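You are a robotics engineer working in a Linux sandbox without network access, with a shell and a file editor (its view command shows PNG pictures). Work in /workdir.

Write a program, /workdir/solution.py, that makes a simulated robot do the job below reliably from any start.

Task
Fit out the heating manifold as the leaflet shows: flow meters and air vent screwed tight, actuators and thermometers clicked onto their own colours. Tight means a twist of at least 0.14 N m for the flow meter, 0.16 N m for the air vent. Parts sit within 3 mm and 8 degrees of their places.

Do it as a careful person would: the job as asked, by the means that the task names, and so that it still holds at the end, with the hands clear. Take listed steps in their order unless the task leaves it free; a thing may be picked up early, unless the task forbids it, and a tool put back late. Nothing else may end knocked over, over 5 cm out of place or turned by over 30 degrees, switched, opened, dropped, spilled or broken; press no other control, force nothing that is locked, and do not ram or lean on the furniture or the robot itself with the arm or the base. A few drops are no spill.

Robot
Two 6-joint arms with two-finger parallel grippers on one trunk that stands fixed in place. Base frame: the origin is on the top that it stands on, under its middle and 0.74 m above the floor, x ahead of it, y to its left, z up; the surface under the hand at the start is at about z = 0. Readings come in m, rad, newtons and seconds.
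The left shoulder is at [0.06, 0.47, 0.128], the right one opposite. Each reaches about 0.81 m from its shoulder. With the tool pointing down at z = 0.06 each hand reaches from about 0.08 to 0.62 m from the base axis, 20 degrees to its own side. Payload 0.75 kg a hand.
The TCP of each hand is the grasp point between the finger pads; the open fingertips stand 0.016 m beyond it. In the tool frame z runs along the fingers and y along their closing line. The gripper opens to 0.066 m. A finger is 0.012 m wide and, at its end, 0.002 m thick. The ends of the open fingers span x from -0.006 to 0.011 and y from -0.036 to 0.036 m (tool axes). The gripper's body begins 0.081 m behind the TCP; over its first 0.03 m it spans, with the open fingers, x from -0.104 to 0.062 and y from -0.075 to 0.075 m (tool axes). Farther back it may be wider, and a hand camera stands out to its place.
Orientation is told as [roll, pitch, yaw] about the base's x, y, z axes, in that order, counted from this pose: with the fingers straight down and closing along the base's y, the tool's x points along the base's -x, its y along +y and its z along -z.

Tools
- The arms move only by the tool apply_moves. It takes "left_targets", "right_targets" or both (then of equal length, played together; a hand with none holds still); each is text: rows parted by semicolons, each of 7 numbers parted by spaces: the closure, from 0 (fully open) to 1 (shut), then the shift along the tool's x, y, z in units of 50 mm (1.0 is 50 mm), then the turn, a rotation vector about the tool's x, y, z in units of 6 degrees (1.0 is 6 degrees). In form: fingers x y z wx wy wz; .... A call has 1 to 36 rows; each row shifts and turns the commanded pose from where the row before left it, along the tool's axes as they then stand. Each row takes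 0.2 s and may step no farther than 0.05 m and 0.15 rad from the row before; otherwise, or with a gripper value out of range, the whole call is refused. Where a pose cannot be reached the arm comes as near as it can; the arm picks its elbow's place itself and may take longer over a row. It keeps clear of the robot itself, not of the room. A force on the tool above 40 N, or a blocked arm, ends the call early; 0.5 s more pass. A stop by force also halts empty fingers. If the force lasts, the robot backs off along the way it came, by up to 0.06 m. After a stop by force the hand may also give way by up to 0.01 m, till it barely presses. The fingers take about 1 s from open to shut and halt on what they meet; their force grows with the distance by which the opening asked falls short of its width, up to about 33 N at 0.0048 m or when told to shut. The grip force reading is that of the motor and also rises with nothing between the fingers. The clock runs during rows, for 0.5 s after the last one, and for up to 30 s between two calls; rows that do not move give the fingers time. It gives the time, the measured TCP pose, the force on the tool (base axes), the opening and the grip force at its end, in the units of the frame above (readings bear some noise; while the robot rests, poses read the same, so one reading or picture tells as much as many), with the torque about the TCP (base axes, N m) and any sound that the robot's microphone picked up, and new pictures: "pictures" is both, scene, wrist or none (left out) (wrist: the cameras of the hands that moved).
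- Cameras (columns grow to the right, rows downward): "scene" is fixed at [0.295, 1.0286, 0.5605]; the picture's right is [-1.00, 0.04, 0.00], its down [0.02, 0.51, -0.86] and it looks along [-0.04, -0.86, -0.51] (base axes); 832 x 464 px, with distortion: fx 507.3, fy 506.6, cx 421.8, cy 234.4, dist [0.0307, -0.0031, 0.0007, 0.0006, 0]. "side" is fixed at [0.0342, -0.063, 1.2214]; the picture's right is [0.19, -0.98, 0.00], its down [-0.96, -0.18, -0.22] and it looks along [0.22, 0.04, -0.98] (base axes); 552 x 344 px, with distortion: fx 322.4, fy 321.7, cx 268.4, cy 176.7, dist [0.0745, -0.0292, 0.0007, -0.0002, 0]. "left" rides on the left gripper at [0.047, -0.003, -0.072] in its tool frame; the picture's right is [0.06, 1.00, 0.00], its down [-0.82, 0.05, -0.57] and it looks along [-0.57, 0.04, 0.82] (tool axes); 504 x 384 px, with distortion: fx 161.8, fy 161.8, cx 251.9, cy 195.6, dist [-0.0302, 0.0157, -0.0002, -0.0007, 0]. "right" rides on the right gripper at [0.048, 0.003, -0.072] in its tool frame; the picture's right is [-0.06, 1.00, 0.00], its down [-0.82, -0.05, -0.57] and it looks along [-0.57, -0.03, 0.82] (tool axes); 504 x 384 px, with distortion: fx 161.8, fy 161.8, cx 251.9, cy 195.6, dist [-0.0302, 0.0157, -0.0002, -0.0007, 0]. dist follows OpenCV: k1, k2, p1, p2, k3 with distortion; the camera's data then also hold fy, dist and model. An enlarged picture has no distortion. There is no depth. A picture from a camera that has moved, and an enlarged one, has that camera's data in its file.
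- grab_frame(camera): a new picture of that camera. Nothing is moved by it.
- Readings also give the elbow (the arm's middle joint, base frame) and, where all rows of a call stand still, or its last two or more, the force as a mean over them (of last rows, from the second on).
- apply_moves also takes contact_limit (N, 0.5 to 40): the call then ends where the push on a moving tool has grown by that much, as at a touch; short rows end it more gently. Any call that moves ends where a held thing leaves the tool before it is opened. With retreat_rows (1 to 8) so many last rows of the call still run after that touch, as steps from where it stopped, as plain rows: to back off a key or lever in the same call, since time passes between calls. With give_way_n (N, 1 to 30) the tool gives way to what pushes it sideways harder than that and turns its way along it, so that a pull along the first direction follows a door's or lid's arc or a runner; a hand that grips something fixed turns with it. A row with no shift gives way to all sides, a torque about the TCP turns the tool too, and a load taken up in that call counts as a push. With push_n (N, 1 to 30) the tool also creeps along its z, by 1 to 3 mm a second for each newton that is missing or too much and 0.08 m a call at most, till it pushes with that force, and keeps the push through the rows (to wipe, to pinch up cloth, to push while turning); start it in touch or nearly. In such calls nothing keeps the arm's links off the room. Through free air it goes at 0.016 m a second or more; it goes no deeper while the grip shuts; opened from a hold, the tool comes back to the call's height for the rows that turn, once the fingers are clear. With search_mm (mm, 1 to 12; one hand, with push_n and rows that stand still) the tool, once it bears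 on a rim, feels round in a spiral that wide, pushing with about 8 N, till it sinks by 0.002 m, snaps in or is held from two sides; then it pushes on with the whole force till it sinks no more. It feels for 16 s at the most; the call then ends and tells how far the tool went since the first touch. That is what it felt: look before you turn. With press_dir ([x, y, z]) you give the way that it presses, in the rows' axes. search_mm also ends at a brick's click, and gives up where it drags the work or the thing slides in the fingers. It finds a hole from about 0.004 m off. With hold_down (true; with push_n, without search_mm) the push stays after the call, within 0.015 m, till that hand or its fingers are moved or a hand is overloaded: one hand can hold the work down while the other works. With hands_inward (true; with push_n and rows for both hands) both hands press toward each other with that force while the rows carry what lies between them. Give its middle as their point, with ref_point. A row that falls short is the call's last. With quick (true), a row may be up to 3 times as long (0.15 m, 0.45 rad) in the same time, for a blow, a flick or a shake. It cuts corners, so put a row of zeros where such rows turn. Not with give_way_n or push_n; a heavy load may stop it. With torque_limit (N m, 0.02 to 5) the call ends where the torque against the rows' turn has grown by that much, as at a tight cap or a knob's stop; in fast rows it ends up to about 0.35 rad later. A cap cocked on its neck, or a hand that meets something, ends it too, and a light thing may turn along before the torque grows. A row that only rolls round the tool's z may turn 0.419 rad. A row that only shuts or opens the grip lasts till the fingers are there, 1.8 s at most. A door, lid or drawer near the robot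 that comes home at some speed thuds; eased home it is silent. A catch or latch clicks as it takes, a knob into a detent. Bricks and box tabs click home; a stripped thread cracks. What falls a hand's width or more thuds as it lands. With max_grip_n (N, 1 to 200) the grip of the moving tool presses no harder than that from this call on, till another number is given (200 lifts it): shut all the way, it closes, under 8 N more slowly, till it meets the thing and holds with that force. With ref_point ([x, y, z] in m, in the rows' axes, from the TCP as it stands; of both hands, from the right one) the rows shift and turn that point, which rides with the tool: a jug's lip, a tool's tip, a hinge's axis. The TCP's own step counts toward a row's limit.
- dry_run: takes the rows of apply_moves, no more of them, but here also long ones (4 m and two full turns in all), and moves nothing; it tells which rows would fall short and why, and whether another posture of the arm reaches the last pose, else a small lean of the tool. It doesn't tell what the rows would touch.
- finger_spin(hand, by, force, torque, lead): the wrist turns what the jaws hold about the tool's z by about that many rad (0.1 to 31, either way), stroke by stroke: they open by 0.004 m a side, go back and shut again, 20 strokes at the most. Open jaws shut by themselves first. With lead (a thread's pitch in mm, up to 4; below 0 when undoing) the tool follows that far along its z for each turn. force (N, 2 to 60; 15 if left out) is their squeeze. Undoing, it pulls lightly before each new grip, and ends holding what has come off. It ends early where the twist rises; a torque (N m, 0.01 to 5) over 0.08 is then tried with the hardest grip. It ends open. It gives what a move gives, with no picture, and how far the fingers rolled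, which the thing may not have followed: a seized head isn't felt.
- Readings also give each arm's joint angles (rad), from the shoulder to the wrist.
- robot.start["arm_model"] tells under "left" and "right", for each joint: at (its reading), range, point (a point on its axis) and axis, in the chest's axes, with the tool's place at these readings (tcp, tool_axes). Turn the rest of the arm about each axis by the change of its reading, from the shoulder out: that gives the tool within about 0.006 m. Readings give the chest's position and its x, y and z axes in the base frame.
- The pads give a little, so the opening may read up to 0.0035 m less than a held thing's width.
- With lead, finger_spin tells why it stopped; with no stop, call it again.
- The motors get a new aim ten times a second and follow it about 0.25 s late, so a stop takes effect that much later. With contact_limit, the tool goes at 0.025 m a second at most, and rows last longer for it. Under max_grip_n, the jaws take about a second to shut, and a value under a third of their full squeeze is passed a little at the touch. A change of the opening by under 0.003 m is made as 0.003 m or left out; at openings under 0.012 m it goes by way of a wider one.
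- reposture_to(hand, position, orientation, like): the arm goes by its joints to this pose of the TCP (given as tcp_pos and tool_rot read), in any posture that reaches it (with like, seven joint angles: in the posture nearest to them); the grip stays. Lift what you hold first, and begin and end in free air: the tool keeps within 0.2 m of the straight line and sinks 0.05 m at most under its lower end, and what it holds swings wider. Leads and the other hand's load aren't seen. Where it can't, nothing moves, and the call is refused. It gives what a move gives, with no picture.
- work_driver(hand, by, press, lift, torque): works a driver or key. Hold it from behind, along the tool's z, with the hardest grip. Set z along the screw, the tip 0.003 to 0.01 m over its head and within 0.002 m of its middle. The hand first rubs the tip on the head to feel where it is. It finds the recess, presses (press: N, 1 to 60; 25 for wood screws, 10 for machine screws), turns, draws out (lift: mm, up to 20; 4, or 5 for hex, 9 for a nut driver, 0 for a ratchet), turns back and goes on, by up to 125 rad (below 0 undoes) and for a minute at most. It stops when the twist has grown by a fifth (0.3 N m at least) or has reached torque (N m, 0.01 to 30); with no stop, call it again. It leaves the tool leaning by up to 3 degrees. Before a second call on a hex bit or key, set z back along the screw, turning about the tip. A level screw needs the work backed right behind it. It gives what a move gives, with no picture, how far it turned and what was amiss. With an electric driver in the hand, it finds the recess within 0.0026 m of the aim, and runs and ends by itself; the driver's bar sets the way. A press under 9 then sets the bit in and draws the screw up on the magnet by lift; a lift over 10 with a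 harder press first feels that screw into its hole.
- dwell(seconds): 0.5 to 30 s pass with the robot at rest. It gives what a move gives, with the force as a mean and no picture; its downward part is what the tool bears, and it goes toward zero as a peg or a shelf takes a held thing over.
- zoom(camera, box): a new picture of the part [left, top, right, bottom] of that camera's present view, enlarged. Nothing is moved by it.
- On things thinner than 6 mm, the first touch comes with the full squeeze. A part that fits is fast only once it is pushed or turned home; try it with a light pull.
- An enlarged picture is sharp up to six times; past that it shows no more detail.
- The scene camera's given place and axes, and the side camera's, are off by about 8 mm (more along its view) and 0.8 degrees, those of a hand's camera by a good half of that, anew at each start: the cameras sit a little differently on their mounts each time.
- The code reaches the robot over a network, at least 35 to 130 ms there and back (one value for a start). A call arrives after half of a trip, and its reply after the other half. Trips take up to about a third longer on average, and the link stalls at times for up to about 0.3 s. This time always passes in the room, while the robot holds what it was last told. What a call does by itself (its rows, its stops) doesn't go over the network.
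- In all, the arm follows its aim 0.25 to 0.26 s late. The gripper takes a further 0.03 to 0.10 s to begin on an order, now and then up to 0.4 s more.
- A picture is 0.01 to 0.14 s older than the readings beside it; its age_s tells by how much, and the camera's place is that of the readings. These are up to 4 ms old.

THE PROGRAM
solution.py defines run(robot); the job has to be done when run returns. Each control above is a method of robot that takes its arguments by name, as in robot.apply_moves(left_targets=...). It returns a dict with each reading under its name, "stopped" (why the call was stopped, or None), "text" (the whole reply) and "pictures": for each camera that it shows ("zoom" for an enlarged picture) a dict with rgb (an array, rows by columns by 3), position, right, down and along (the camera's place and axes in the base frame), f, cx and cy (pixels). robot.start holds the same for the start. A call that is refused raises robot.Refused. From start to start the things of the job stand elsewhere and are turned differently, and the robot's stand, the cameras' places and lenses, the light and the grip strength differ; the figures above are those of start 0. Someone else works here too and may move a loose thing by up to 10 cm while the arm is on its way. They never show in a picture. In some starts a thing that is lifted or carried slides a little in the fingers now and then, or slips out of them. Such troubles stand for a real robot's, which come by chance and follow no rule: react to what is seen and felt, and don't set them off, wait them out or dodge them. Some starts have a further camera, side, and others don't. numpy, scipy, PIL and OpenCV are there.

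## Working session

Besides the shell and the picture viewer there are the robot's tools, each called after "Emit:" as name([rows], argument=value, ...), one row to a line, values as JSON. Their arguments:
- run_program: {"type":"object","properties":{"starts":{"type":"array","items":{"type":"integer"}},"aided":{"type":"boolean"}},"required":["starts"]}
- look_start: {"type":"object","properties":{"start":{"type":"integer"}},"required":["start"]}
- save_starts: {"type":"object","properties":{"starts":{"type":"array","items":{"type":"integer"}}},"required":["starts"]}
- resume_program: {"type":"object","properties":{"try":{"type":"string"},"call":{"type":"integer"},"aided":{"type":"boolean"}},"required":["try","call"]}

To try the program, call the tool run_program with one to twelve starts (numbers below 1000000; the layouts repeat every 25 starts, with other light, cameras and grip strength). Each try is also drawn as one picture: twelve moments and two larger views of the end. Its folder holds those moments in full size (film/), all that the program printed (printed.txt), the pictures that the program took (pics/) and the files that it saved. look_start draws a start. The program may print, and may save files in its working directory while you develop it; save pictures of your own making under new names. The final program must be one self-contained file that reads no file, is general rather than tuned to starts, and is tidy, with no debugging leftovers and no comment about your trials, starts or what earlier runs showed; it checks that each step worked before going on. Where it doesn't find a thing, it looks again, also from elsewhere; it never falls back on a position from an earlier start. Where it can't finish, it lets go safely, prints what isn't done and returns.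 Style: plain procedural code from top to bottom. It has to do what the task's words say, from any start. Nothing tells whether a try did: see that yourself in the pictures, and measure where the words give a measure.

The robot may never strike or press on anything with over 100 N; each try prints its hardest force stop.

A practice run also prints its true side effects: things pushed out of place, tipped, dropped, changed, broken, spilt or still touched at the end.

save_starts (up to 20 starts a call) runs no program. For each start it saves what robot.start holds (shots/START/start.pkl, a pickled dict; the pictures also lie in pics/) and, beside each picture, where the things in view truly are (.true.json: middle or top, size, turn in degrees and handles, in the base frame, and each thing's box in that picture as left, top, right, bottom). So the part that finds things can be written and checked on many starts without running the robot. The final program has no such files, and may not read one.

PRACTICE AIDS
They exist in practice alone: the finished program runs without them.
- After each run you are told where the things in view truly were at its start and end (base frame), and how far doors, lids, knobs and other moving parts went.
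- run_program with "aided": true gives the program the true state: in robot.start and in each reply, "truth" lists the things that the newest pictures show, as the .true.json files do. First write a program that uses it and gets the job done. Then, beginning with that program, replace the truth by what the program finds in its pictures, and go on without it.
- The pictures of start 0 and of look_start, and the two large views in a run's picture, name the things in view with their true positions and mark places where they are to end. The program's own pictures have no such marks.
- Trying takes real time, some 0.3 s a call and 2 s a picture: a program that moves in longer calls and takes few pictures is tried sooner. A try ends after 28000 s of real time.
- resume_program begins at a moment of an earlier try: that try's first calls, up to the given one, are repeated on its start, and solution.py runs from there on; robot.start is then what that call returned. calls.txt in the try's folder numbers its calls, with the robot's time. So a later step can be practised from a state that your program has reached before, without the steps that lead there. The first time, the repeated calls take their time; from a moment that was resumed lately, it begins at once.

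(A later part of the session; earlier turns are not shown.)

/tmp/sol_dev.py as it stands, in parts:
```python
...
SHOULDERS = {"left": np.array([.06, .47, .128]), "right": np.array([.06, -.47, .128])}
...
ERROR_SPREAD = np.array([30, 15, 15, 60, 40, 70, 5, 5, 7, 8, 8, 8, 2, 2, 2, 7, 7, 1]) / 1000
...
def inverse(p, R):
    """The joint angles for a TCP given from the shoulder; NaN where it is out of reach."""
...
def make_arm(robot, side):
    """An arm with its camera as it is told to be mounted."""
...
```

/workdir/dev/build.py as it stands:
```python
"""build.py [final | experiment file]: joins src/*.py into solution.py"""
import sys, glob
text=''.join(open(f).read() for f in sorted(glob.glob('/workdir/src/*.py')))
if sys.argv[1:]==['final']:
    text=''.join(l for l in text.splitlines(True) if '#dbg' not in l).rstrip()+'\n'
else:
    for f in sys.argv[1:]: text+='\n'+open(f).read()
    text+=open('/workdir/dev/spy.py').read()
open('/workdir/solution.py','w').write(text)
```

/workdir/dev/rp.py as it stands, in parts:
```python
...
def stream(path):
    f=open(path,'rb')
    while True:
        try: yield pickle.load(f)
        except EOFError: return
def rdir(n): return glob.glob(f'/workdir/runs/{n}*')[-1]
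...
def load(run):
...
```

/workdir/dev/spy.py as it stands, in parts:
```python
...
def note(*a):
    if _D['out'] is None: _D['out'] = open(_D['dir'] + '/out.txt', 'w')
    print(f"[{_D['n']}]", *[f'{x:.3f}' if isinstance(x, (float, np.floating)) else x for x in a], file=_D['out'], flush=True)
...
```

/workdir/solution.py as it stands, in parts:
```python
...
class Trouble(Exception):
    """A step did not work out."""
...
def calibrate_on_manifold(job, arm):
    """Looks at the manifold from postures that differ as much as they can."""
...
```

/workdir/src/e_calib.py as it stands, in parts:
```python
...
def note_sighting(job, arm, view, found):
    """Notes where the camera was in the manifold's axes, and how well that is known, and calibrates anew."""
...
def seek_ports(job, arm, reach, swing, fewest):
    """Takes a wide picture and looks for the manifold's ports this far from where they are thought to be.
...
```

View /tmp/a.png

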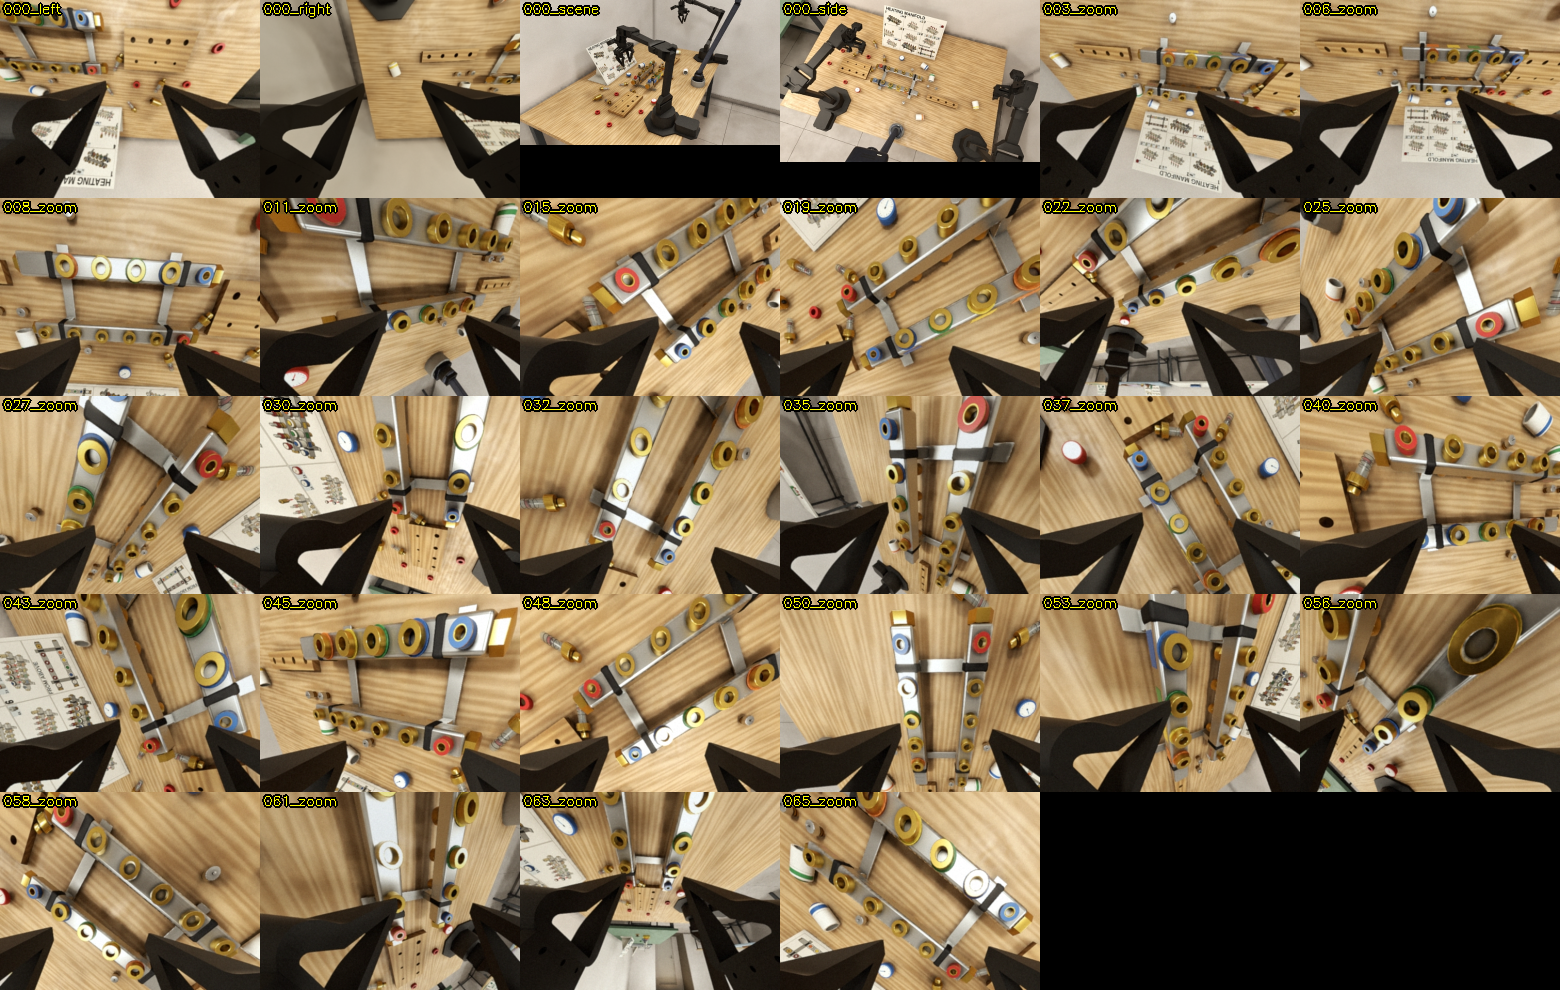

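```bash
cd /workdir && cat dev/spy.py dev/rp.py; cat dev/x10.py | head -30
```

```text
# ======== dev harness (not in the final file)
import pickle as _pk, time as _tm, os as _os
np.set_printoptions(precision=2, suppress=True, linewidth=220)
_D = dict(n=0, t0=_tm.time(), out=None, shown=0, views=0, dir='.')
def note(*a):
    if _D['out'] is None: _D['out'] = open(_D['dir'] + '/out.txt', 'w')
    print(f"[{_D['n']}]", *[f'{x:.3f}' if isinstance(x, (float, np.floating)) else x for x in a], file=_D['out'], flush=True)
def show(view, things, tag, others=()):
    img = cv2.resize(view['rgb'][..., ::-1], None, fx=2, fy=2, interpolation=cv2.INTER_CUBIC)
    for c in cv2.findContours(view['masked'], cv2.RETR_LIST, cv2.CHAIN_APPROX_SIMPLE)[0]: cv2.polylines(img, [c * 2], True, (255, 0, 255), 1)
    for u in project(view, edges_of(view, things, depth_map(view, list(things) + list(others)))[0]): cv2.circle(img, tuple(np.round(((u + .5) * 2 - .5) * 8).astype(int)), 8, (0, 255, 0), -1, cv2.LINE_AA, 3)
    _os.makedirs(_D['dir'] + '/dbg', exist_ok=True); cv2.imwrite(f"{_D['dir']}/dbg/{_D['n']:04d}_{_D['shown'] % 100:02d}{tag.replace(' ', '_')}.jpg", img); _D['shown'] += 1
def keep_view(arm, view):
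    view['n'] = _D['n']
    with open(_D['dir'] + '/views.pkl', 'ab') as f: _pk.dump(dict({k: v for k, v in view.items() if k not in ('rgb', 'lab', 'masked')}, side=arm['side'], gap=arm['gap'], errors=arm['errors'], held=arm['held']), f)
def save_job(job, *a):
    _save_job({k: v for k, v in job.items() if k != 'faults'}, *a)
def _save_job(job, name):
    j = dict(job, arms=[{k: v for k, v in a.items() if k not in ('robot', 'reply')} for a in job['arms']]); j.pop('robot', None)
    _pk.dump(j, open(f"{_D['dir']}/job_{name}.pkl", 'wb')); note('saved', name)
def load_job(robot, path):
    job = _pk.load(open(path, 'rb')); job['faults'] = (Trouble, robot.Refused)
    for a in job['arms']:
        a['robot'] = robot; a.setdefault('pressing', False); a.setdefault('gain', 1.); take_readings(a, robot.start)
    return job
class Spy:
    def __init__(s, robot):
        s.r = robot; s.start = robot.start; s.Refused = robot.Refused; s.f = open('calls.pkl', 'wb'); _pk.dump(('start', {}, robot.start), s.f); s.f.flush()
    def __getattr__(s, name):
        def call(**k):
            r = getattr(s.r, name)(**k); _D['n'] += 1; _D['truth'] = r.get('truth', _D.get('truth'))
            d = dict(r, pictures={c: dict(p, rgb=cv2.imencode('.png', p['rgb'], [16, 1])[1]) for c, p in r.get('pictures', {}).items()})
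            _pk.dump((name, k, d), s.f); s.f.flush()
            extra = [l for l in r.get('text','').split('\n') if not l.startswith(('left_', 'right_', 'time_s', 'chest', 'left joints', 'right joints', 'stops so far')) and l.strip()]
            if name != 'zoom' and (extra or r.get('stopped')): note('   >', name, {a: b for a, b in k.items() if 'targets' not in a}, ' | '.join(extra)[:400])
            return r
        return call
_run = run
def run(robot):
    try: _run(Spy(robot) if type(robot).__name__ != 'Replay' else robot)
    finally: note('real s', _tm.time() - _D['t0'], 'cpu', _tm.process_time())
def state(arm, goal=None, tag=''):
    r = arm['reply']; s = arm['side']; p, R = tool_pose(arm); pa = tool_pose(arm, arm['aim'])[0]
    f = moved(arm['held'], p, R) if arm['held'] else None
    note(tag, 'foot-goal' if f else 'tcp-goal', ((f['foot'] if f else p) - goal['foot']) * 1000, 'tilt', np.degrees((f['axis'] if f else -R[:, 2])[:2]), 'aim-tcp', (pa - p) * 1000, 'F', np.array(r.get(s + '_mean force', r[s + '_contact_force'])), 'M', np.array(r[s + '_moment']), 'gap', arm['gap'] * 1000, 't', r['time_s'])
def peek(arm, point, tag, things=(), margin=.04):
    v = look_at(arm, np.array(point), margin); show(v, list(things), tag); return v
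def scene_peek(robot, point, tag, half=45):
    c = robot.grab_frame(camera='scene')['pictures']['scene'] if 'scene' not in _D else _D['scene']; _D['scene'] = c
    d = np.array(point) - c['position']; u = np.array([d @ c['right'], d @ c['down']]) / (d @ c['along']) * c['f'] + [c['cx'], c['cy']]
    im = robot.zoom(camera='scene', box=[int(u[0] - half * 1.8), int(u[1] - half), int(u[0] + half * 1.8), int(u[1] + half)])['pictures']['zoom']['rgb']
    _os.makedirs('dbg', exist_ok=True); cv2.imwrite(f"dbg/{_D['n']:04d}_scene_{tag}.jpg", im[..., ::-1])
def st(arm, goal, thing=None):
    f = moved(thing or arm['held'], *tool_pose(arm)); r = arm['reply']; s = arm['side']
    return ','.join(f'{x:.1f}' for x in (f['foot'] - goal['foot']) * 1000) + f" t{np.degrees(angle_between(f['axis'], goal['axis'])):.1f} Fz{r.get(s + '_mean force', r[s + '_contact_force'])[2]:.0f}"
import sys, glob, pickle; sys.path[:0]=['/workdir/dev']
from mont import mont
_t=''.join(open(f).read() for f in sorted(glob.glob('/workdir/src/*.py')))
if 'def run(' not in _t: _t+='\ndef run(robot): pass\n'
open('/tmp/sol_dev.py','w').write(_t+open('/workdir/dev/spy.py').read())
exec(compile(open('/tmp/sol_dev.py').read(),'/tmp/sol_dev.py','exec'))
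_D['dir']='/tmp/rp'; _os.makedirs('/tmp/rp',exist_ok=True); D=_D
def stream(path):
    f=open(path,'rb')
    while True:
        try: yield pickle.load(f)
        except EOFError: return
def rdir(n): return glob.glob(f'/workdir/runs/{n}*')[-1]
def dec(p): return dict(p,rgb=cv2.imdecode(p['rgb'],1)) if p['rgb'].ndim<3 else p
def load(run):
    run=rdir(run); calls=list(stream(run+'/calls.pkl')); views={v['n']:v for v in stream(run+'/views.pkl')}
    class R0: start=calls[0][2]
    def view(n,errors=None):
        v=views[n]; arm=make_arm(R0,v['side']) if 'pictures' in R0.start and v['side'] in R0.start['pictures'] else dict(pickle.load(open(glob.glob(run+'/job_*.pkl')[0],'rb'))['arms'][v['side']=='right'])
        arm.update(q=v['q'],gap=v['gap'],errors=v['errors'] if errors is None else errors[v['side']],held=v['held'])
        class R1:
            def zoom(**k): return dict(pictures=dict(zoom=dec(calls[n][2]['pictures']['zoom'])))
        arm['robot']=R1; D['n']=n; return arm,look_at(arm,np.zeros(3),.1)
    return calls,views,view
class Replay:
    """feeds logged replies to the program, whatever it asks"""
    def __init__(s,run): s.calls=list(stream(rdir(run)+'/calls.pkl')); s.start=s.calls[0][2]; s.Refused=ValueError; D['n']=0
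    def __getattr__(s,name):
        def call(**k):
            D['n']+=1; nm,kk,r=s.calls[D['n']]; assert nm==name,(D['n'],nm,name)
            return dict(r,pictures={c:dec(p) for c,p in r['pictures'].items()})
        return call
def keep_view(arm,view): view['n']=D['n']
def dbg(pattern,cols=3,w=600,run=None):
    fs=sorted(sum([glob.glob((rdir(run) if run else '/tmp/rp')+'/dbg/'+p) for p in pattern.split()],[])); mont(fs,cols,w=w,labels=[f.split('/')[-1][:-4] for f in fs])
import time, os
def dataset(r):
    calls,views,view=load(r); job=pickle.load(open(rdir(r)+'/job_cal2.pkl','rb')); err={a['side']:a['errors'] for a in job['arms']}
    ns=[int(l.split()[-1]) for l in open(rdir(r)+'/out.txt') if 'survey' in l]
    job['furniture']=[]
    return job,calls,lambda n: view(n,err),ns,views
def ortho(view,o,u,v,w,h,res=.001):
    a,b=np.meshgrid(np.arange(w)*res,np.arange(h)*res); P=np.array(o)+a[...,None]*np.array(u)+b[...,None]*np.array(v)
    px=np.float32(project(view,P)); return cv2.remap(view['rgb'][...,::-1].copy(),px[...,0],px[...,1],cv2.INTER_CUBIC)
SETS=['011_start6']+['012_start%d'%k for k in (1,2,3,5,7)]
def run(robot):
    best = None
    for r, n in CASES:
        path = f'/workdir/runs/{r}/job_{n}.pkl'
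        j = _pk.load(open(path, 'rb'))
        d = sum(norm(a['q'] - b['q']) for a, b in zip(j['arms'], load_job(robot, path)['arms']))
        if best is None or d < best[0]: best = d, path
    note('job', best)
    job = load_job(robot, best[1]); job.setdefault('vain searches', 0); job.setdefault('troublesome', None)
    todo = [s for s in steps_of(job) if not is_done(job, *s)][:COUNT]
    try:
        for name, port in todo: do_step(job, name, port)
    except Trouble as t: print(t)
    finish(job)
```

```bash
cd /workdir && cat src/d_see.py; grep -n "def viewpoints" -A28 src/*.py | cut -d- -f3- | head -60
```

```text
# ---------------------------------------------------------------- seeing

def project(view, points):
    local = (points - view["p"]) @ view["R"]
    return local[..., :2] / np.maximum(local[..., 2:], 1e-3) * view["f"] + view["centre"]


def look_at(arm, points, margin):
    """An enlarged picture of the hand camera that shows these points and a margin round them."""
    lens = arm["lens"]
    p, R = camera_pose(arm)
    pixels = project(dict(lens, p=p, R=R), np.vstack([points + margin * side for side in (*R.T[:2], *-R.T[:2])]))
    low, high = (np.clip(corner, 0, lens["size"]) for corner in (pixels.min(0), pixels.max(0)))
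    size = lens["size"] * max(((high - low) / lens["size"]).max(), .2)
    corner = np.clip((low + high - size) / 2, 0, lens["size"] - size)
    reply = arm["robot"].zoom(camera=arm["side"], box=[int(value) for value in (*corner, *(corner + size))])
    arm["clicks"] += clicked(reply)
    picture = reply["pictures"]["zoom"]
    rgb = picture["rgb"]
    p, R = camera_pose(arm)
    view = dict(p=p, R=R, f=picture["f"], centre=np.array([picture["cx"], picture["cy"]]), rgb=rgb, q=arm["q"],
                size=np.array(rgb.shape[1::-1]),
                lab=cv2.cvtColor(cv2.GaussianBlur(np.float32(rgb) / 255, (0, 0), .9), cv2.COLOR_RGB2Lab) * arm["gain"])
    p, R = tool_pose(arm)
    view["masked"] = np.zeros(rgb.shape[:2], np.uint8)
    for heights in ([.0165, 0, -.035], [-.035, -.052, -.062]):
        for finger in finger_points(arm["gap"] - .001, heights):
            paint_hull(view, view["masked"], p + finger @ R.T, 1)
    view["masked"] = cv2.dilate(view["masked"], np.ones((5, 5), np.uint8))
    keep_view(arm, view)  #dbg
    return view


def paint_hull(view, image, points, value):
    """Paints the convex body round these points, as far as it lies in front of the camera."""
    depths = (points - view["p"]) @ view["R"][:, 2] - .01
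    ahead, behind = grid(np.flatnonzero(depths > 0), np.flatnonzero(depths <= 0))
    cuts = points[ahead] + (points[behind] - points[ahead]) * (depths[ahead] / (depths[ahead] - depths[behind]))[:, None]
    if (depths > 0).any():
        cv2.fillConvexPoly(image, cv2.convexHull(np.int32(project(view, np.vstack([points[depths > 0], cuts])))), value)


def sample(image, pixels):
    """The image's values at these pixels, read between the pixels' centres."""
    pixels = np.float32(pixels)
    return cv2.remap(image, pixels[..., 0], pixels[..., 1], cv2.INTER_LINEAR, borderMode=cv2.BORDER_REPLICATE)


def unmasked(view, pixels):
    """Which of these pixels lie in the picture and are not masked out."""
    return (pixels > 0).all(-1) & (pixels < view["size"]).all(-1) & (sample(view["masked"], pixels) == 0)


def hidden(shape, points, eye):
    """Which points the shape hides from the eye, all in the shape's axes."""
    rays = unit(eye - points)
    centre = UP * (shape["low"] + shape["high"]) / 2
    nearest = ((centre - points) * rays).sum(1)
    bound = shape["radius"] ** 2 + (shape["high"] - centre[2]) ** 2
    lengths = np.maximum(nearest + np.sqrt(np.maximum(bound - norm(centre - points) ** 2 + nearest ** 2, 0)), 0)
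    probes = points[:, None] + (lengths[:, None] * np.linspace(0, 1, 36) ** 1.3)[..., None] * rays[:, None]
    rows = np.clip(((probes[..., 2] - shape["low"]) * 4000 + 4.5).astype(int), 0, len(shape["opaque"]) - 1)
    columns = np.minimum((np.hypot(probes[..., 0], probes[..., 1]) * 4000 + .5).astype(int), 99)
    return shape["opaque"][rows, columns].any(1)


def outline(shape, eye, spacing):
    """The edges that the eye sees, in the shape's axes: rows of point, direction, and whether it is a thin line."""
    off_axis, bearing = np.hypot(eye[0], eye[1]), heading_of(eye)
    looks, normals, rows = shape["looks"], shape["normals"], []

    def ring_angles(r):
        count = max(8, int(2 * np.pi * r / spacing))
        return (np.arange(count) + .5) * 2 * np.pi / count

    def add(r, z, angles, around, outward, upward, thin=0):
        c, s = np.cos(angles + bearing), np.sin(angles + bearing)
        direction = outward * c - around * s, outward * s + around * c, upward
        rows.append(np.column_stack(np.broadcast_arrays(r * c, r * s, z, *direction, thin)))

    for i, (r, z) in enumerate(shape["corners"]):
        if r > 0 and looks[i] and looks[i - 1]:
            angles = ring_angles(r)
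            before, after = (n[0] * (off_axis * np.cos(angles) - r) + n[1] * (eye[2] - z) > 0 for n in normals[[i - 1, i]])
            sharp = looks[i] != looks[i - 1] or normals[i] @ normals[i - 1] < .5
            convex = normals[i - 1] @ shape["steps"][i] < 0
            add(r, z, angles[(before & after & sharp) | ((before ^ after) & convex)], 1, 0, 0)
        step = shape["steps"][i]
        if normals[i, 0] > .2 and looks[i] and norm(step) > .0012:
            cosine = (r - normals[i, 1] * (eye[2] - z) / normals[i, 0]) / max(off_axis, 1e-6)
            count = max(1, int(norm(step) / spacing))
            shares = (np.arange(count) + .5) / count
            for sign in (1, -1) if abs(cosine) < 1 else ():
                add(r + shares * step[0], z + shares * step[1], sign * np.arccos(cosine), 0, *unit(step))
    for r, z in shape["lines"]:
        add(r, z, ring_angles(r), 1, 0, 0, 1)
    rows = np.vstack(rows)
    return rows[~hidden(shape, rows[:, :3], eye)]


def in_sight(view, thing):
    pixel, depth = project(view, middle(thing)), (middle(thing) - view["p"]) @ view["R"][:, 2]
    return depth > .03 and (abs(pixel - view["size"] / 2) < view["size"] / 2 + .03 * view["f"] / depth).all()


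def depth_map(view, things):
    """How far the nearest of the things is at each pixel; the fingers hide all."""
    depths = np.full(view["masked"].shape, 9, np.float32)
    for thing in sorted(things, key=lambda thing: -norm(middle(thing) - view["p"])):
        if in_sight(view, thing):
            paint_hull(view, depths, hull_of(thing), float(norm(middle(thing) - view["p"])))
    return np.where(view["masked"], np.float32(0), depths)


def edges_of(view, things, depths):
    """The visible edges of the things: points, directions, thin-line marks, and whose they are."""
    found = [np.zeros((0, 8))]
    for index, thing in enumerate(things):
        if in_sight(view, thing):
            R, distance = frame_of(thing["axis"]), norm(middle(thing) - view["p"])
            rows = outline(SHAPES[thing["name"]], (view["p"] - thing["foot"]) @ R, max(.0007, 4 * distance / view["f"]))
            rows = rows[rows[:, 2] >= thing.get("sunk", -1)]
            points = thing["foot"] + rows[:, :3] @ R.T
            pixels = np.round(project(view, points)).astype(int)
            seen = (pixels > 3).all(1) & (pixels < view["size"] - 4).all(1)
            seen[seen] = depths[pixels[seen, 1], pixels[seen, 0]] > distance - .006
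            found.append(np.column_stack([points, rows[:, 3:6] @ R.T, rows[:, 6], np.full(len(rows), index)])[seen])
    found = np.vstack(found)
    return found[:, :3], found[:, 3:6], found[:, 6] > 0, found[:, 7].astype(int)


def match_edges(view, points, directions, thin, reach):
    """For each expected edge its normal in the picture, how far along it the true edge lies, and its contrast."""
    pixels = project(view, points)
    along = unit(project(view, points + directions * 1e-4) - pixels)
    normals = along[:, ::-1] * [-1, 1]
    offsets = np.arange(-int(2.5 * reach) - 4, int(2.5 * reach) + 5)
    comb = offsets[:, None] * normals[:, None]
    across = sum(sample(view["lab"], (pixels + side * along)[:, None] + comb) for side in (-1.5, 0, 1.5)) / 3
    light = across[..., 0]
    ridge = np.minimum(light[:, 4:], light[:, :-4]) / 2 + (light[:, 4:] + light[:, :-4]) / 4 - light[:, 2:-2]
    contrast = np.where(thin[:, None], np.maximum(ridge, 0) * 1.5, norm(across[:, 3:-1] - across[:, 1:-3]))
    before, here, after = contrast[:, :-2], contrast[:, 1:-1], contrast[:, 2:]
    merit = ((here >= before) & (here > after)) * here / (here + 12) * np.exp(-.5 * (offsets[3:-3] / reach) ** 2)
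    best = np.arange(len(points)), merit.argmax(1)
    before, here, after = before[best], here[best], after[best]
    misses = offsets[3:-3][best[1]] + np.clip(.5 * (before - after) / np.minimum(before - 2 * here + after, -1e-6), -.5, .5)
    return normals, misses, (merit[best] > 0) * here


def fit(view, things, pivot, spread, reach, others=(), axes=np.eye(3), rounds=9):
    """Shifts the things, and turns them about the pivot, till their outlines meet the picture's edges.

    spread tells how far they may be off: shifts along and turns about the axes. Returns the moved things, the motion,
    its information matrix, the numbers of edge points and of things seen, the edges' contrast, and the share of the
    points that is met: closely, roughly, and on the weakest thing.
    """
    scale = np.kron(np.eye(2), axes) / np.array(spread)
    prior, motion = scale @ scale.T, np.zeros(6)
    result = dict(things=things, motion=motion, information=prior, quality=0., roughly=0., points=0, seen=0, weakest=0.)
    around = depth_map(view, others)
    for k in range(rounds):
        R = turn(motion[3:])
        now = [moved(thing, pivot + motion[:3] - R @ pivot, R) for thing in things]
        depths = np.minimum(around, depth_map(view, now)) if len(now) > 1 else around
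        points, directions, thin, owners = edges_of(view, now, depths)
        if len(points) < 12:
            return dict(result, quality=0., roughly=0.)
        local = (points - view["p"]) @ view["R"]
        width = max(1.3, reach * view["f"] / np.median(local[:, 2]) * .65 ** k)
        normals, misses, contrast = match_edges(view, points, directions, thin, width)
        clear = contrast ** 2 / (contrast ** 2 + 25)
        slope = np.column_stack([normals, -(normals * local[:, :2]).sum(1) / local[:, 2]])
        slope = slope * view["f"] / local[:, 2:] @ view["R"].T
        J = np.hstack([slope, np.cross(points - pivot - motion[:3], slope)])
        lengths = norm(np.cross(directions, unit(points - view["p"])))
        weights = lengths * clear / (1 + (misses / (.6 * width)) ** 2) / width ** 2
        information = J.T @ (J * weights[:, None])
        motion = motion + np.linalg.solve(information + prior, J.T @ (misses * weights) - prior @ motion)
        R = turn(motion[3:])
        met, near = clear * (abs(misses) < 1.3), clear * (abs(misses) < np.maximum(1.3, .0005 * view["f"] / local[:, 2]))
        result = dict(things=[moved(thing, pivot + motion[:3] - R @ pivot, R) for thing in things], motion=motion,
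                      information=information, points=len(points), seen=(np.bincount(owners) > 8).sum(),
                      contrast=np.median(contrast), quality=met @ lengths / lengths.sum(),
                      roughly=near @ lengths / lengths.sum(),
                      weakest=((np.bincount(owners, met) + 4) / (np.bincount(owners) + 4)).min())
    return result


def tones_of(job, view):
    """The picture's colours as log ratios, counted from the table's wood."""
    light = np.log(np.float32(cv2.GaussianBlur(view["rgb"], (0, 0), .6)) + 12)
    tones = np.stack([light[..., 0] - light[..., 1], light[..., 1] - light[..., 2], light[..., 1]], -1)
    some = tones[::4, ::4].reshape(-1, 3)
    wood = some[(some[:, 0] > .05) & (some[:, 0] < .5) & (some[:, 1] > .17) & (some[:, 1] < .7) & (some[:, 2] > 4.3)]
    if len(wood) > 1000:
        job["wood"] = np.median(wood, 0)
    return tones - np.float32(job["wood"])


def likeness(tones):
    """For each look, from -1 to 1, how much each colour is like it rather than like wood."""
    odds = {look: sum(np.exp(-.5 * (((tones - tone[:3]) / tone[3:]) ** 2).sum(-1)) for tone in np.float32(kinds))
            for look, kinds in TONES.items()}
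    wood = odds.pop("wood") * 3 + .02
    alike = {look: np.float32(2 * value / (value + wood) - 1) for look, value in odds.items()}
    return dict(alike, wood=np.float32(2 * (wood - .02) / (wood + np.max(list(odds.values()), 0)) - 1))


CELL = .002


def plan_view(job, view, centre, half, level):
    """The picture laid flat on a level plane round the centre, as maps of likeness. Unseen cells are zero."""
    count = 2 * int(half / CELL) + 1
    steps = (np.arange(2 * count) - count + .5) * CELL / 2
    points = np.stack([*np.meshgrid(centre[0] + steps, centre[1] + steps), np.full((2 * count,) * 2, level)], -1)
    pixels = project(view, points)
    seen = unmasked(view, pixels) & (unit(view["p"] - points)[..., 2] > .5)

    def shrink(image):
        return cv2.resize(np.float32(image), (count, count), interpolation=cv2.INTER_AREA)

    seen, tones = shrink(seen) > .99, sample(tones_of(job, view), pixels)
    maps = {look: shrink(value) * seen for look, value in likeness(tones).items()}
    return dict(maps=maps, light=shrink(tones[..., 2]) * seen, seen=seen, corner=centre[:2] - count // 2 * CELL,
                level=level, eye=view["p"])


def spot_of(plan, cell, level=0):
    """Where the plan's cell (column, row) lies."""
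    return np.append(plan["corner"] + np.multiply(cell, CELL), level)


def viewpoints(job, arm, target, distance, steep=.6):
    """Clear joint readings from which the hand camera looks at the target, past the fingers and from above."""
    lean, bearing, roll = grid([0, .3, .6, .9], np.arange(8) * np.pi / 4, np.arange(12) * np.pi / 6)
    R = (about(2, bearing) @ about(1, lean) @ about(2, roll - bearing) @ TOOL_DOWN)[(lean > 0) | (bearing == 0)]
    sight = unit(np.array([-.2, 0, 1]))
    R = R[(R @ sight)[:, 2] < -np.cos(steep)]
    q = joints_for(arm, target - R @ (arm["mount"][0] + sight * distance), R)
    q = q[joint_margin(q) > .03]
    return q[clearance(arm, q, hand_balls(FULL_GAP, arm["held"]), obstacles(job)) > .025]


def effort(arm, q):
    """How far the arm has to move to these joint readings."""
    return (abs(q - arm["q"]) * [1, 1, 1, .5, .5, .3]).sum(-1)


def view_from_above(job, arm, target, distance, margin, tried):
    """Takes a picture of the target from a place with a free line of sight, unlike the places already tried."""
    q = np.vstack([viewpoints(job, arm, target, distance * share, 1.02) for share in (1, 1.25)])
    if not len(q):
        return None
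    eyes = camera_pose(arm, q)[0]
    rays = target + unit(eyes - target)[:, None] * np.arange(.03, .15, .008)[:, None]
    free = np.min([distance_to(body, rays).min(1) for body in fixed_bodies(job) if body["centre"][2] > .02], 0)
    cost = .25 * effort(arm, q) + 2 * angle_between(eyes - target, UP) + 4 * norm(eyes - target)
    cost += 2 * (free < .003) - 60 * np.minimum(free, .015)
    cost += sum(1.5 * np.exp(-(norm(eyes - eye) / .08) ** 2) for eye in tried)
    tried.append(eyes[cost.argmin()])
    take_turn(job, arm)
    travel(job, arm, q[cost.argmin()])
    return look_at(arm, target, margin)


def nearer_arm(job, point):
    return job["arms"][int(point[1] < 0)]


src/d_see.py:235:def viewpoints(job, arm, target, distance, steep=.6):
    """Clear joint readings from which the hand camera looks at the target, past the fingers and from above."""
    lean, bearing, roll = grid([0, .3, .6, .9], np.arange(8) * np.pi / 4, np.arange(12) * np.pi / 6)
    R = (about(2, bearing) @ about(1, lean) @ about(2, roll - bearing) @ TOOL_DOWN)[(lean > 0) | (bearing == 0)]
    sight = unit(np.array([-.2, 0, 1]))
    R = R[(R @ sight)[:, 2] < -np.cos(steep)]
    q = joints_for(arm, target - R @ (arm["mount"][0] + sight * distance), R)
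    q = q[joint_margin(q) > .03]
    return q[clearance(arm, q, hand_balls(FULL_GAP, arm["held"]), obstacles(job)) > .025]


def effort(arm, q):
    """How far the arm has to move to these joint readings."""
    return (abs(q - arm["q"]) * [1, 1, 1, .5, .5, .3]).sum(-1)


def view_from_above(job, arm, target, distance, margin, tried):
    """Takes a picture of the target from a place with a free line of sight, unlike the places already tried."""
    q = np.vstack([viewpoints(job, arm, target, distance * share, 1.02) for share in (1, 1.25)])
    if not len(q):
        return None
    eyes = camera_pose(arm, q)[0]
    rays = target + unit(eyes - target)[:, None] * np.arange(.03, .15, .008)[:, None]
    free = np.min([distance_to(body, rays).min(1) for body in fixed_bodies(job) if body["centre"][2] > .02], 0)
    cost = .25 * effort(arm, q) + 2 * angle_between(eyes - target, UP) + 4 * norm(eyes - target)
    cost += 2 * (free < .003) - 60 * np.minimum(free, .015)
    cost += sum(1.5 * np.exp(-(norm(eyes - eye) / .08) ** 2) for eye in tried)
    tried.append(eyes[cost.argmin()])
    take_turn(job, arm)
```

```bash
cd /workdir && cat > dev/x11.py <<'E'
_whole = run
def prepare(job):
    for arm in job["arms"]:
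        calibrate_on_manifold(job, arm)
        note("calibrated", arm["side"], arm["res"], job["manifold"][0] * 1000)
    print("manifold", (job["manifold"][0] * 1000).round(1), [round(a["gain"], 2) for a in job["arms"]])
    raise Trouble("calibration only")
def steps_of(job): return []
E
python3 dev/build.py dev/x11.py && python3 -m py_compile solution.py
```

```text
(no output)
```

Emit:
run_program(starts=[121])

```text
start 121: the program ran to its end; ended at 127 s after 49 calls; force stops 0; side effects: none; picture: runs/059_start121/film.png
truly, at the start (base frame, m): locking collar middle [0.311, 0.629, 0.007], turned 65.0 degrees; locking collar middle [0.45, 0.377, 0.007], turned 137.0 degrees; locking collar middle [0.212, 0.459, 0.007], turned -74.0 degrees; locking collar middle [0.437, 0.58, 0.007], turned -16.0 degrees; valve insert middle [0.359, -0.114, 0.016], turned 143.0 degrees; valve insert middle [0.194, 0.015, 0.016], turned 87.0 degrees; valve insert middle [0.446, 0.03, 0.016], turned -172.0 degrees; valve insert middle [0.36, -0.173, 0.016], turned 123.0 degrees; yellow actuator middle [0.326, -0.457, 0.02], turned -158.0 degrees; blue actuator middle [0.498, -0.051, 0.02], turned -111.0 degrees; green actuator middle [0.43, -0.122, 0.02], turned 4.0 degrees; orange actuator middle [0.134, -0.121, 0.02], turned -72.0 degrees; flow meter middle [0.563, 0.365, 0.011], turned -92.0 degrees; flow meter middle [0.475, 0.258, 0.011], turned 79.0 degrees; flow meter middle [0.369, 0.303, 0.011], turned 17.0 degrees; flow meter middle [0.448, 0.472, 0.011], turned 30.0 degrees
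truly, at the end (base frame, m): locking collar middle [0.311, 0.629, 0.007], turned 65.0 degrees; locking collar middle [0.45, 0.377, 0.007], turned 137.0 degrees; locking collar middle [0.212, 0.459, 0.007], turned -74.0 degrees; locking collar middle [0.437, 0.58, 0.007], turned -16.0 degrees; valve insert middle [0.359, -0.114, 0.016], turned 143.0 degrees; valve insert middle [0.194, 0.015, 0.016], turned 87.0 degrees; valve insert middle [0.446, 0.03, 0.016], turned -172.0 degrees; valve insert middle [0.36, -0.173, 0.016], turned 123.0 degrees; yellow actuator middle [0.326, -0.457, 0.02], turned -158.0 degrees; blue actuator middle [0.498, -0.051, 0.02], turned -111.0 degrees; green actuator middle [0.43, -0.122, 0.02], turned 4.0 degrees; orange actuator middle [0.134, -0.121, 0.02], turned -72.0 degrees; flow meter middle [0.563, 0.365, 0.011], turned -92.0 degrees; flow meter middle [0.475, 0.258, 0.011], turned 79.0 degrees; flow meter middle [0.369, 0.303, 0.011], turned 17.0 degrees; flow meter middle [0.448, 0.472, 0.011], turned 30.0 degrees
manifold [317.9  99.4  92.9] [1.26, 1.22]
Stopped: calibration only.
The manifold is fitted out.
```

```bash
cd /workdir && ./lg 059_start121 0 200 150
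```

```text
[3] seek left 0.716 1.000 0.432 279 9 [26.05 105.67 -0.7 ]
[3] seek left 0.495 1.120 0.185 290 9 [26.53 50.79 -1.3 ]
[3] seek left 0.538 1.120 0.348 259 9 [24.45 161.39 -2.09]
[5] seek left 0.778 1.120 0.757 296 11 [25.01 105.12 0.2 ]
[7] seek left 0.824 1.200 0.749 496 11 [4.3 0.78 1.13]
[9] seek left 0.466 1.182 0.284 476 10 [1.56 -9.67 -1.73]
[9] seek left 0.830 1.182 0.773 488 10 [1.12 -10.11 5.29]
[12] seek left 0.719 1.279 0.422 563 10 [-0.37 -0.1 -1.6 ]
[15] seek left 0.824 1.221 0.735 597 10 [0.16 -0.18 1.15]
[17] seek left 0.881 1.207 0.733 410 9 [-0.08 -0.09 0.63]
[19] seek left 0.776 1.163 0.606 576 9 [0.15 0.31 -0.1 ]
[21] seek left 0.826 1.178 0.652 599 11 [0.21 0.07 0.34]
[23] seek left 0.667 1.144 0.270 593 10 [0.34 0.26 -1.57]
[23] seek left 0.820 1.202 0.761 595 10 [0.23 0.13 0.18]
[23] calibrated left [1.13 0.71 1.45 4.7 0.63 0.95 0.59 0.69 0.81] [317.62 97.39 93.06]
[26] seek right 0.703 1.000 0.439 507 11 [1.72 29.26 12.75]
[28] seek right 0.852 1.065 0.783 500 11 [5.07 2.29 3.48]
[31] seek right 0.814 1.072 0.612 415 8 [-2.42 0.03 -7.48]
[33] seek right 0.795 1.080 0.654 463 8 [-0.29 -0.7 -0.08]
[36] seek right 0.842 1.199 0.791 422 9 [0.13 -0.16 0.05]
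[38] seek right 0.842 1.154 0.807 493 11 [-0.81 -0.16 0.03]
[40] seek right 0.791 1.238 0.665 261 7 [-0.59 -0.2 -0.07]
[42] seek right 0.492 1.255 0.367 578 10 [0.18 -0.7 -5.09]
[42] seek right 0.336 1.255 0.237 533 11 [-0.92 48.68 -11.78]
[42] seek right 0.300 1.255 0.215 570 10 [-0.16 -9.07 -11.58]
[44] seek right 0.595 1.255 0.387 551 10 [-0.29 -0.7 -4.29]
[44] seek right 0.866 1.237 0.822 544 10 [-0.32 -0.78 -0.47]
[46] seek right 0.853 1.192 0.751 532 11 [0.63 0.16 -0.53]
[46] calibrated right [4.54 1.34 0.99 1.38 1.02 1.5 1.19 1.23 1.29] [317.91 99.41 92.92]
[49] real s 75.965 cpu 9.218
```

```bash
cd /workdir && for f in make_arm take_readings camera_pose tool_pose joints_for; do awk "/^def $f\(/{p=1;print;next} p&&/^(def |# ---|[A-Z_]+ =)/{p=0} p" src/*.py; done | grep -v '^$'; cat runs/058_start121/pics/003_zoom.json; echo; head -12 runs/058_start121/calls.txt
```

```text
def make_arm(robot, side):
    """An arm with its camera as it is told to be mounted."""
    arm = dict(robot=robot, side=side, errors=np.zeros(18), sightings=[], shunned=[], closure=0., held=None, aim=None,
               pressing=False, clicks=0, gain=1.)
    take_readings(arm, robot.start)
    picture = robot.start["pictures"].get(side) or robot.grab_frame(camera=side)["pictures"][side]
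    p, R = tool_pose(arm)
    axes = Rotation.from_matrix(np.column_stack([picture["right"], picture["down"], picture["along"]])).as_matrix()
    arm["mount"] = R.T @ (picture["position"] - p), R.T @ axes
    arm["lens"] = dict(f=picture["f"], centre=np.array([picture["cx"], picture["cy"]]),
                       size=np.array(picture["rgb"].shape[1::-1]))
    return arm
def take_readings(arm, reply):
    """Notes the arm's state from a reply. Unless it presses, the motors' aim is within the joints' play."""
    side = arm["side"]
    R = Rotation.from_euler("xyz", reply[side + "_tool_rot"]).as_matrix() @ TOOL_DOWN
    q = inverse(np.array(reply[side + "_tcp_pos"]) - SHOULDERS[side], R)
    read = np.delete(reply[side + "_joint angles"], 2) * (LEFT_SIGNS if side == "left" else 1)
    arm["q"] = q if abs(q - read).max() < .02 else read
    arm["gap"] = reply[side + "_finger_gap"]
    arm["reply"] = reply
    arm["clicks"] += clicked(reply)
    if reply.get("stopped") or arm["aim"] is None:
        arm["aim"] = arm["q"]
    elif not arm["pressing"]:
        arm["aim"] = np.clip(arm["aim"], arm["q"] - JOINT_PLAY, arm["q"] + JOINT_PLAY)
    return reply
def camera_pose(arm, q=None, errors=None):
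    errors = arm["errors"] if errors is None else errors
    p, R = tool_pose(arm, q, errors)
    return p + apply(R, arm["mount"][0] + errors[6:9]), R @ turn(errors[9:12]) @ arm["mount"][1]
def tool_pose(arm, q=None, errors=None):
    """Where the tool truly is when the joints read q."""
    errors = arm["errors"] if errors is None else errors
    p, R = forward((arm["q"] if q is None else q) + errors[:6])[2:]
    base = turn(errors[15:])
    return SHOULDERS[arm["side"]] + errors[12:15] + p @ base.T, base @ R
def joints_for(arm, p, R):
    """The joint readings at which the tool truly is at p, R."""
    errors = arm["errors"]
    base = turn(errors[15:])
    return inverse((p - SHOULDERS[arm["side"]] - errors[12:15]) @ base, base.T @ R) - errors[:6]
{"position": [0.1907, 0.0525, 0.328], "right": [-0.0291, 0.979, -0.2019], "down": [0.6804, 0.1674, 0.7135], "along": [0.7322, -0.1167, -0.6709], "f": 171.5, "cx": 235.6, "cy": 209.1, "age_s": 0.046}
1 1.0 s apply_moves
2 3.8 s apply_moves
3 3.9 s zoom
4 6.3 s apply_moves
5 6.4 s zoom
6 8.8 s apply_moves
7 9.0 s zoom
8 15.6 s apply_moves
9 15.7 s zoom
10 24.0 s apply_moves
11 26.2 s apply_moves
12 26.3 s zoom
```

```bash
cd /workdir && cat > /tmp/c1.py <<'E'
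import json
calls=list(stream(rdir('059_start121')+'/calls.pkl'))
class R0: start=calls[0][2]
job={"arms":[make_arm(R0,s) for s in SHOULDERS],"manifold":None,"wood":np.array([.23,.38,5.1]),"rings":np.zeros((4,4))}
arm=job['arms'][0]
for f in glob.glob('/tmp/rp/dbg/*'): os.remove(f)
def note(*a): print(f"[{D['n']}]", *[f'{x:.3f}' if isinstance(x,(float,np.floating)) else x for x in a])
for f in sorted(glob.glob('runs/058_start121/pics/*_zoom.png')):
    c=json.load(open(f[:-3]+'json')); D['n']=int(f.split('/')[-1][:3])
    A=Rotation.from_matrix(np.column_stack([c['right'],c['down'],c['along']])).as_matrix()
    R=A@arm['mount'][1].T; p=np.array(c['position'])-R@arm['mount'][0]
    arm['q']=inverse(p-SHOULDERS['left'],R)
    class R1:
        def zoom(**k): return dict(pictures=dict(zoom=dict(c,rgb=cv2.imread(f)[...,::-1].copy())))
    arm['robot']=R1
    search = (.03, 6, 7) if len(arm["sightings"]) > 1 else (.08, 15, 10) if job["manifold"] else (.2, 24, 10)
    view,found=seek_ports(job,arm,*search)
    if found:
        note_sighting(job,arm,view,found); print('   ACCEPT',len(arm['sightings']),arm['res'],job['manifold'][0]*1000,(arm['errors']/ERROR_SPREAD).round(1))
E
./rx /tmp/c1.py 2>&1 | sed -E 's/  +/ /g; s/\[ /[/g' | cut -c1-200
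```

```text
[3] seek left 0.716 1.000 0.495 279 9 [26.05 105.24 -0.55]
[3] seek left 0.525 1.117 0.175 287 9 [27.46 50.25 -2.31]
[3] seek left 0.564 1.117 0.333 256 8 [24.34 160.91 -1.16]
[6] seek left 0.744 1.260 0.704 296 11 [24.55 105. 0.01]
 ACCEPT 1 [0.17] [317.83 101.98 91.64] [-0. -0.2 -0.1 -0.3 0. -0. -0. -0. -0.2 0. 0. -0. -0. 0. 0. -0.1 0. -0. ]
[8] seek left 0.817 1.282 0.735 496 11 [4.21 1.2 0.77]
 ACCEPT 2 [0.84 0.71] [320.18 101.01 92.15] [0. -0.5 0. -0.6 0.1 0.4 -0.6 0. 0.3 0.1 -0.5 0. -0. 0. -0. -0.4 -0.1 0. ]
[11] seek left 0.480 1.230 0.292 472 10 [0.05 -9.47 -1.65]
[11] seek left 0.842 1.230 0.795 480 10 [-0.34 -9.98 5.24]
 ACCEPT 3 [0.93 0.96 0.35] [318.8 98.43 91.44] [0. -0.6 0.8 -0.5 0.1 0.3 -0.4 -0.7 -0. 1. -0.6 0.1 -0. 0. 0.1 -0.4 -0.1 0. ]
[15] seek left 0.652 1.299 0.410 486 10 [-0.74 -0.43 -2.45]
[15] seek left 0.324 1.265 0.282 489 10 [-0.74 6.39 -6.01]
[15] seek left 0.345 1.265 0.271 389 9 [-0.51 -50.26 -11.13]
[19] seek left 0.551 1.265 0.330 492 9 [-0.52 -2.54 -3.84]
[19] seek left 0.827 1.238 0.718 484 9 [-0.75 -2.64 1.12]
 ACCEPT 4 [1.05 0.88 0.51 0.53] [317.26 98.01 92.31] [0. -0.5 0.6 -0.6 0.2 0.3 -0.5 -0.7 -0. 1.3 -0.6 0.1 -0. 0. -0. -0.3 -0.7 0. ]
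[22] seek left 0.891 1.194 0.861 378 8 [0.34 -0.29 -0.41]
 ACCEPT 5 [1.17 0.88 0.85 0.69 0.71] [317.31 97.78 92.13] [0. -0.5 0.5 -0.6 0.2 0.3 -0.5 -0.7 0. 1.3 -0.5 0.1 -0. -0. -0. -0.3 -0.5 0. ]
[25] seek left 0.815 1.138 0.773 528 9 [-0.02 0.35 0.26]
 ACCEPT 6 [1.28 0.74 0.99 0.74 0.69 0.95] [317.34 97.79 92.57] [0. -0.5 0.5 -0.6 0.2 0.3 -0.5 -0.7 0. 1.4 -0.5 0.1 -0. -0. -0.1 -0.5 -0.5 0. ]
[27] seek left 0.859 1.195 0.732 457 9 [0.22 0.26 0.52]
 ACCEPT 7 [1.32 0.87 1.1 0.66 0.79 0.9 0.89] [317.31 97.85 92.74] [0. -0.4 0.4 -0.6 0.3 0.4 -0.5 -0.8 -0. 1.3 -0.5 0.1 -0. -0. -0.1 -0.5 -0.5 0. ]
[30] seek left 0.833 1.211 0.805 289 6 [0.01 0.17 -0.39]
[30] seek left 0.833 1.146 0.805 289 6 [0.01 0.17 -0.39]
[30] seek left 0.676 1.084 0.443 293 6 [-0.35 -0.06 -7.64]
[32] seek left 0.886 1.066 0.745 430 9 [-0.5 -0.2 -0.09]
 ACCEPT 8 [1.44 0.83 1.05 0.64 0.88 0.88 0.92 0.82] [317.34 97.78 92.83] [0. -0.4 0.4 -0.6 0.3 0.4 -0.5 -0.8 -0. 1.3 -0.4 0.1 -0. 0. -0.1 -0.4 -0.5 0. ]
[35] seek left 0.822 1.049 0.728 510 11 [0.18 -0.04 0.02]
 ACCEPT 9 [1.52 0.88 0.98 0.66 0.86 0.83 0.95 0.84 0.72] [317.34 97.74 92.72] [0. -0.4 0.4 -0.6 0.3 0.4 -0.5 -0.8 -0. 1.4 -0.4 0.1 -0. 0. -0.1 -0.5 -0.4 0. ]
[37] seek left 0.780 1.159 0.604 489 9 [0.42 -0.16 -0.43]
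 ACCEPT 10 [1.49 0.86 1.06 0.77 0.83 0.87 0.95 0.83 0.71 0.89] [317.4 97.72 92.81] [0. -0.4 0.4 -0.6 0.3 0.4 -0.5 -0.8 -0. 1.4 -0.5 0.1 0. 0. -0.1 -0.5 -0.4 0. ]
[40] seek left 0.835 1.176 0.785 424 9 [-0.28 0.06 -0.09]
 ACCEPT 11 [1.54 0.9 0.94 0.75 0.9 0.93 1. 0.83 0.68 0.93 0.88] [317.4 97.68 92.59] [0. -0.4 0.3 -0.6 0.3 0.4 -0.5 -0.8 -0. 1.4 -0.5 0.1 -0. -0. -0.1 -0.4 -0.3 0. ]
[43] seek left 0.806 1.204 0.689 396 8 [-0.09 0.4 -0.01]
 ACCEPT 12 [1.54 1.01 0.93 0.93 1.02 0.95 0.93 0.91 0.71 0.88 0.76 0.83] [317.4 97.7 92.49] [0. -0.3 0.3 -0.6 0.3 0.4 -0.5 -0.8 -0. 1.3 -0.5 0.1 -0. -0. -0.1 -0.4 -0.3 0. ]
[45] seek left 0.486 1.205 0.308 585 11 [-0.52 0.16 -5.89]
[45] seek left 0.828 1.205 0.742 590 11 [-0.27 -0.07 0.22]
 ACCEPT 13 [1.55 1.05 0.91 0.98 1.01 0.95 0.98 0.91 0.73 0.92 0.77 0.83 0.71] [317.4 97.68 92.41] [0. -0.4 0.3 -0.6 0.3 0.4 -0.5 -0.8 -0. 1.3 -0.5 0.1 -0. -0. -0.1 -0.3 -0.2 0. ]
[48] seek left 0.834 1.211 0.761 491 9 [-0.24 -0.11 -0.13]
 ACCEPT 14 [1.59 1.04 0.89 0.94 1.04 0.97 1. 0.81 0.76 0.93 0.71 0.88 0.73 0.83] [317.4 97.68 92.41] [0. -0.4 0.3 -0.6 0.3 0.4 -0.5 -0.8 -0. 1.3 -0.5 0.1 -0. 0. -0.1 -0.3 -0.2 0. ]
[50] seek left 0.798 1.190 0.720 482 11 [-0.06 -0.18 0.08]
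 ACCEPT 15 [1.57 1.04 0.9 0.93 1.06 0.98 0.98 0.8 0.8 0.94 0.71 0.89 0.73 0.81 0.57] [317.4 97.68 92.43] [0. -0.4 0.3 -0.6 0.3 0.4 -0.5 -0.8 -0. 1.3 -0.5 0.1 -0. 0. -0.1 -0.3 -0.3 0. ]
[53] seek left 0.798 1.228 0.751 517 10 [-0.22 0.31 0.25]
 ACCEPT 16 [1.61 0.99 0.93 1.12 1.06 0.86 1.02 0.78 0.75 0.93 0.82 0.9 0.64 0.86 0.64 1.44] [317.42 97.68 92.57] [0. -0.5 0.3 -0.6 0.3 0.4 -0.5 -0.8 0. 1.3 -0.5 0.1 -0. -0. -0.1 -0.3 -0.1 0. ]
[56] seek left 0.816 1.273 0.761 502 7 [0.16 0.22 0.16]
 ACCEPT 17 [1.64 0.97 0.95 1.07 1.13 0.82 1.01 0.75 0.75 0.96 0.83 0.95 0.71 0.84 0.64 1.41 0.74] [317.47 97.69 92.68] [0. -0.5 0.3 -0.6 0.3 0.4 -0.5 -0.8 -0. 1.4 -0.5 0.1 0. 0. -0.1 -0.3 -0.2 0. ]
[58] seek left 0.863 1.246 0.775 547 11 [0.09 -0.02 0.07]
 ACCEPT 18 [1.64 0.97 0.96 1.06 1.15 0.82 1. 0.75 0.78 0.95 0.84 0.94 0.71 0.84 0.64 1.41 0.73 0.39] [317.49 97.68 92.7 ] [0. -0.4 0.3 -0.6 0.3 0.4 -0.5 -0.8 -0. 1.4 -0.5 0.1 -0. -0. -0.1 -0.3 -0.2 0.
[61] seek left 0.829 1.191 0.621 344 8 [0.29 0.26 0.57]
 ACCEPT 19 [1.66 1.01 0.95 1.08 1.2 0.77 0.97 0.79 0.75 0.95 0.85 0.84 0.75 0.89 0.65 1.41 0.71 0.42 1.15] [317.5 97.68 92.67] [0. -0.4 0.3 -0.6 0.3 0.4 -0.5 -0.8 0. 1.3 -0.5 0.1 0. -0. -0.1 -0.3 -0.2
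[63] seek left 0.847 1.186 0.762 258 8 [-0.04 0.09 -0.23]
 ACCEPT 20 [1.65 1. 0.95 1.09 1.19 0.78 0.97 0.79 0.74 0.94 0.84 0.84 0.75 0.88 0.65 1.42 0.72 0.43 1.16 0.35] [317.5 97.7 92.67] [0. -0.4 0.3 -0.6 0.3 0.4 -0.5 -0.8 -0. 1.3 -0.5 0.1 -0. -0. -0.1 -0.3
[65] seek left 0.821 1.195 0.691 553 11 [-0.09 0.03 -0.39]
 ACCEPT 21 [1.67 1.03 0.91 1.11 1.15 0.81 1.02 0.78 0.71 0.93 0.83 0.83 0.73 0.88 0.67 1.43 0.75 0.45 1.16 0.33 1.01] [317.49 97.68 92.61] [0. -0.4 0.3 -0.6 0.3 0.4 -0.5 -0.8 -0. 1.3 -0.5 0.1 0. 0. -0
```

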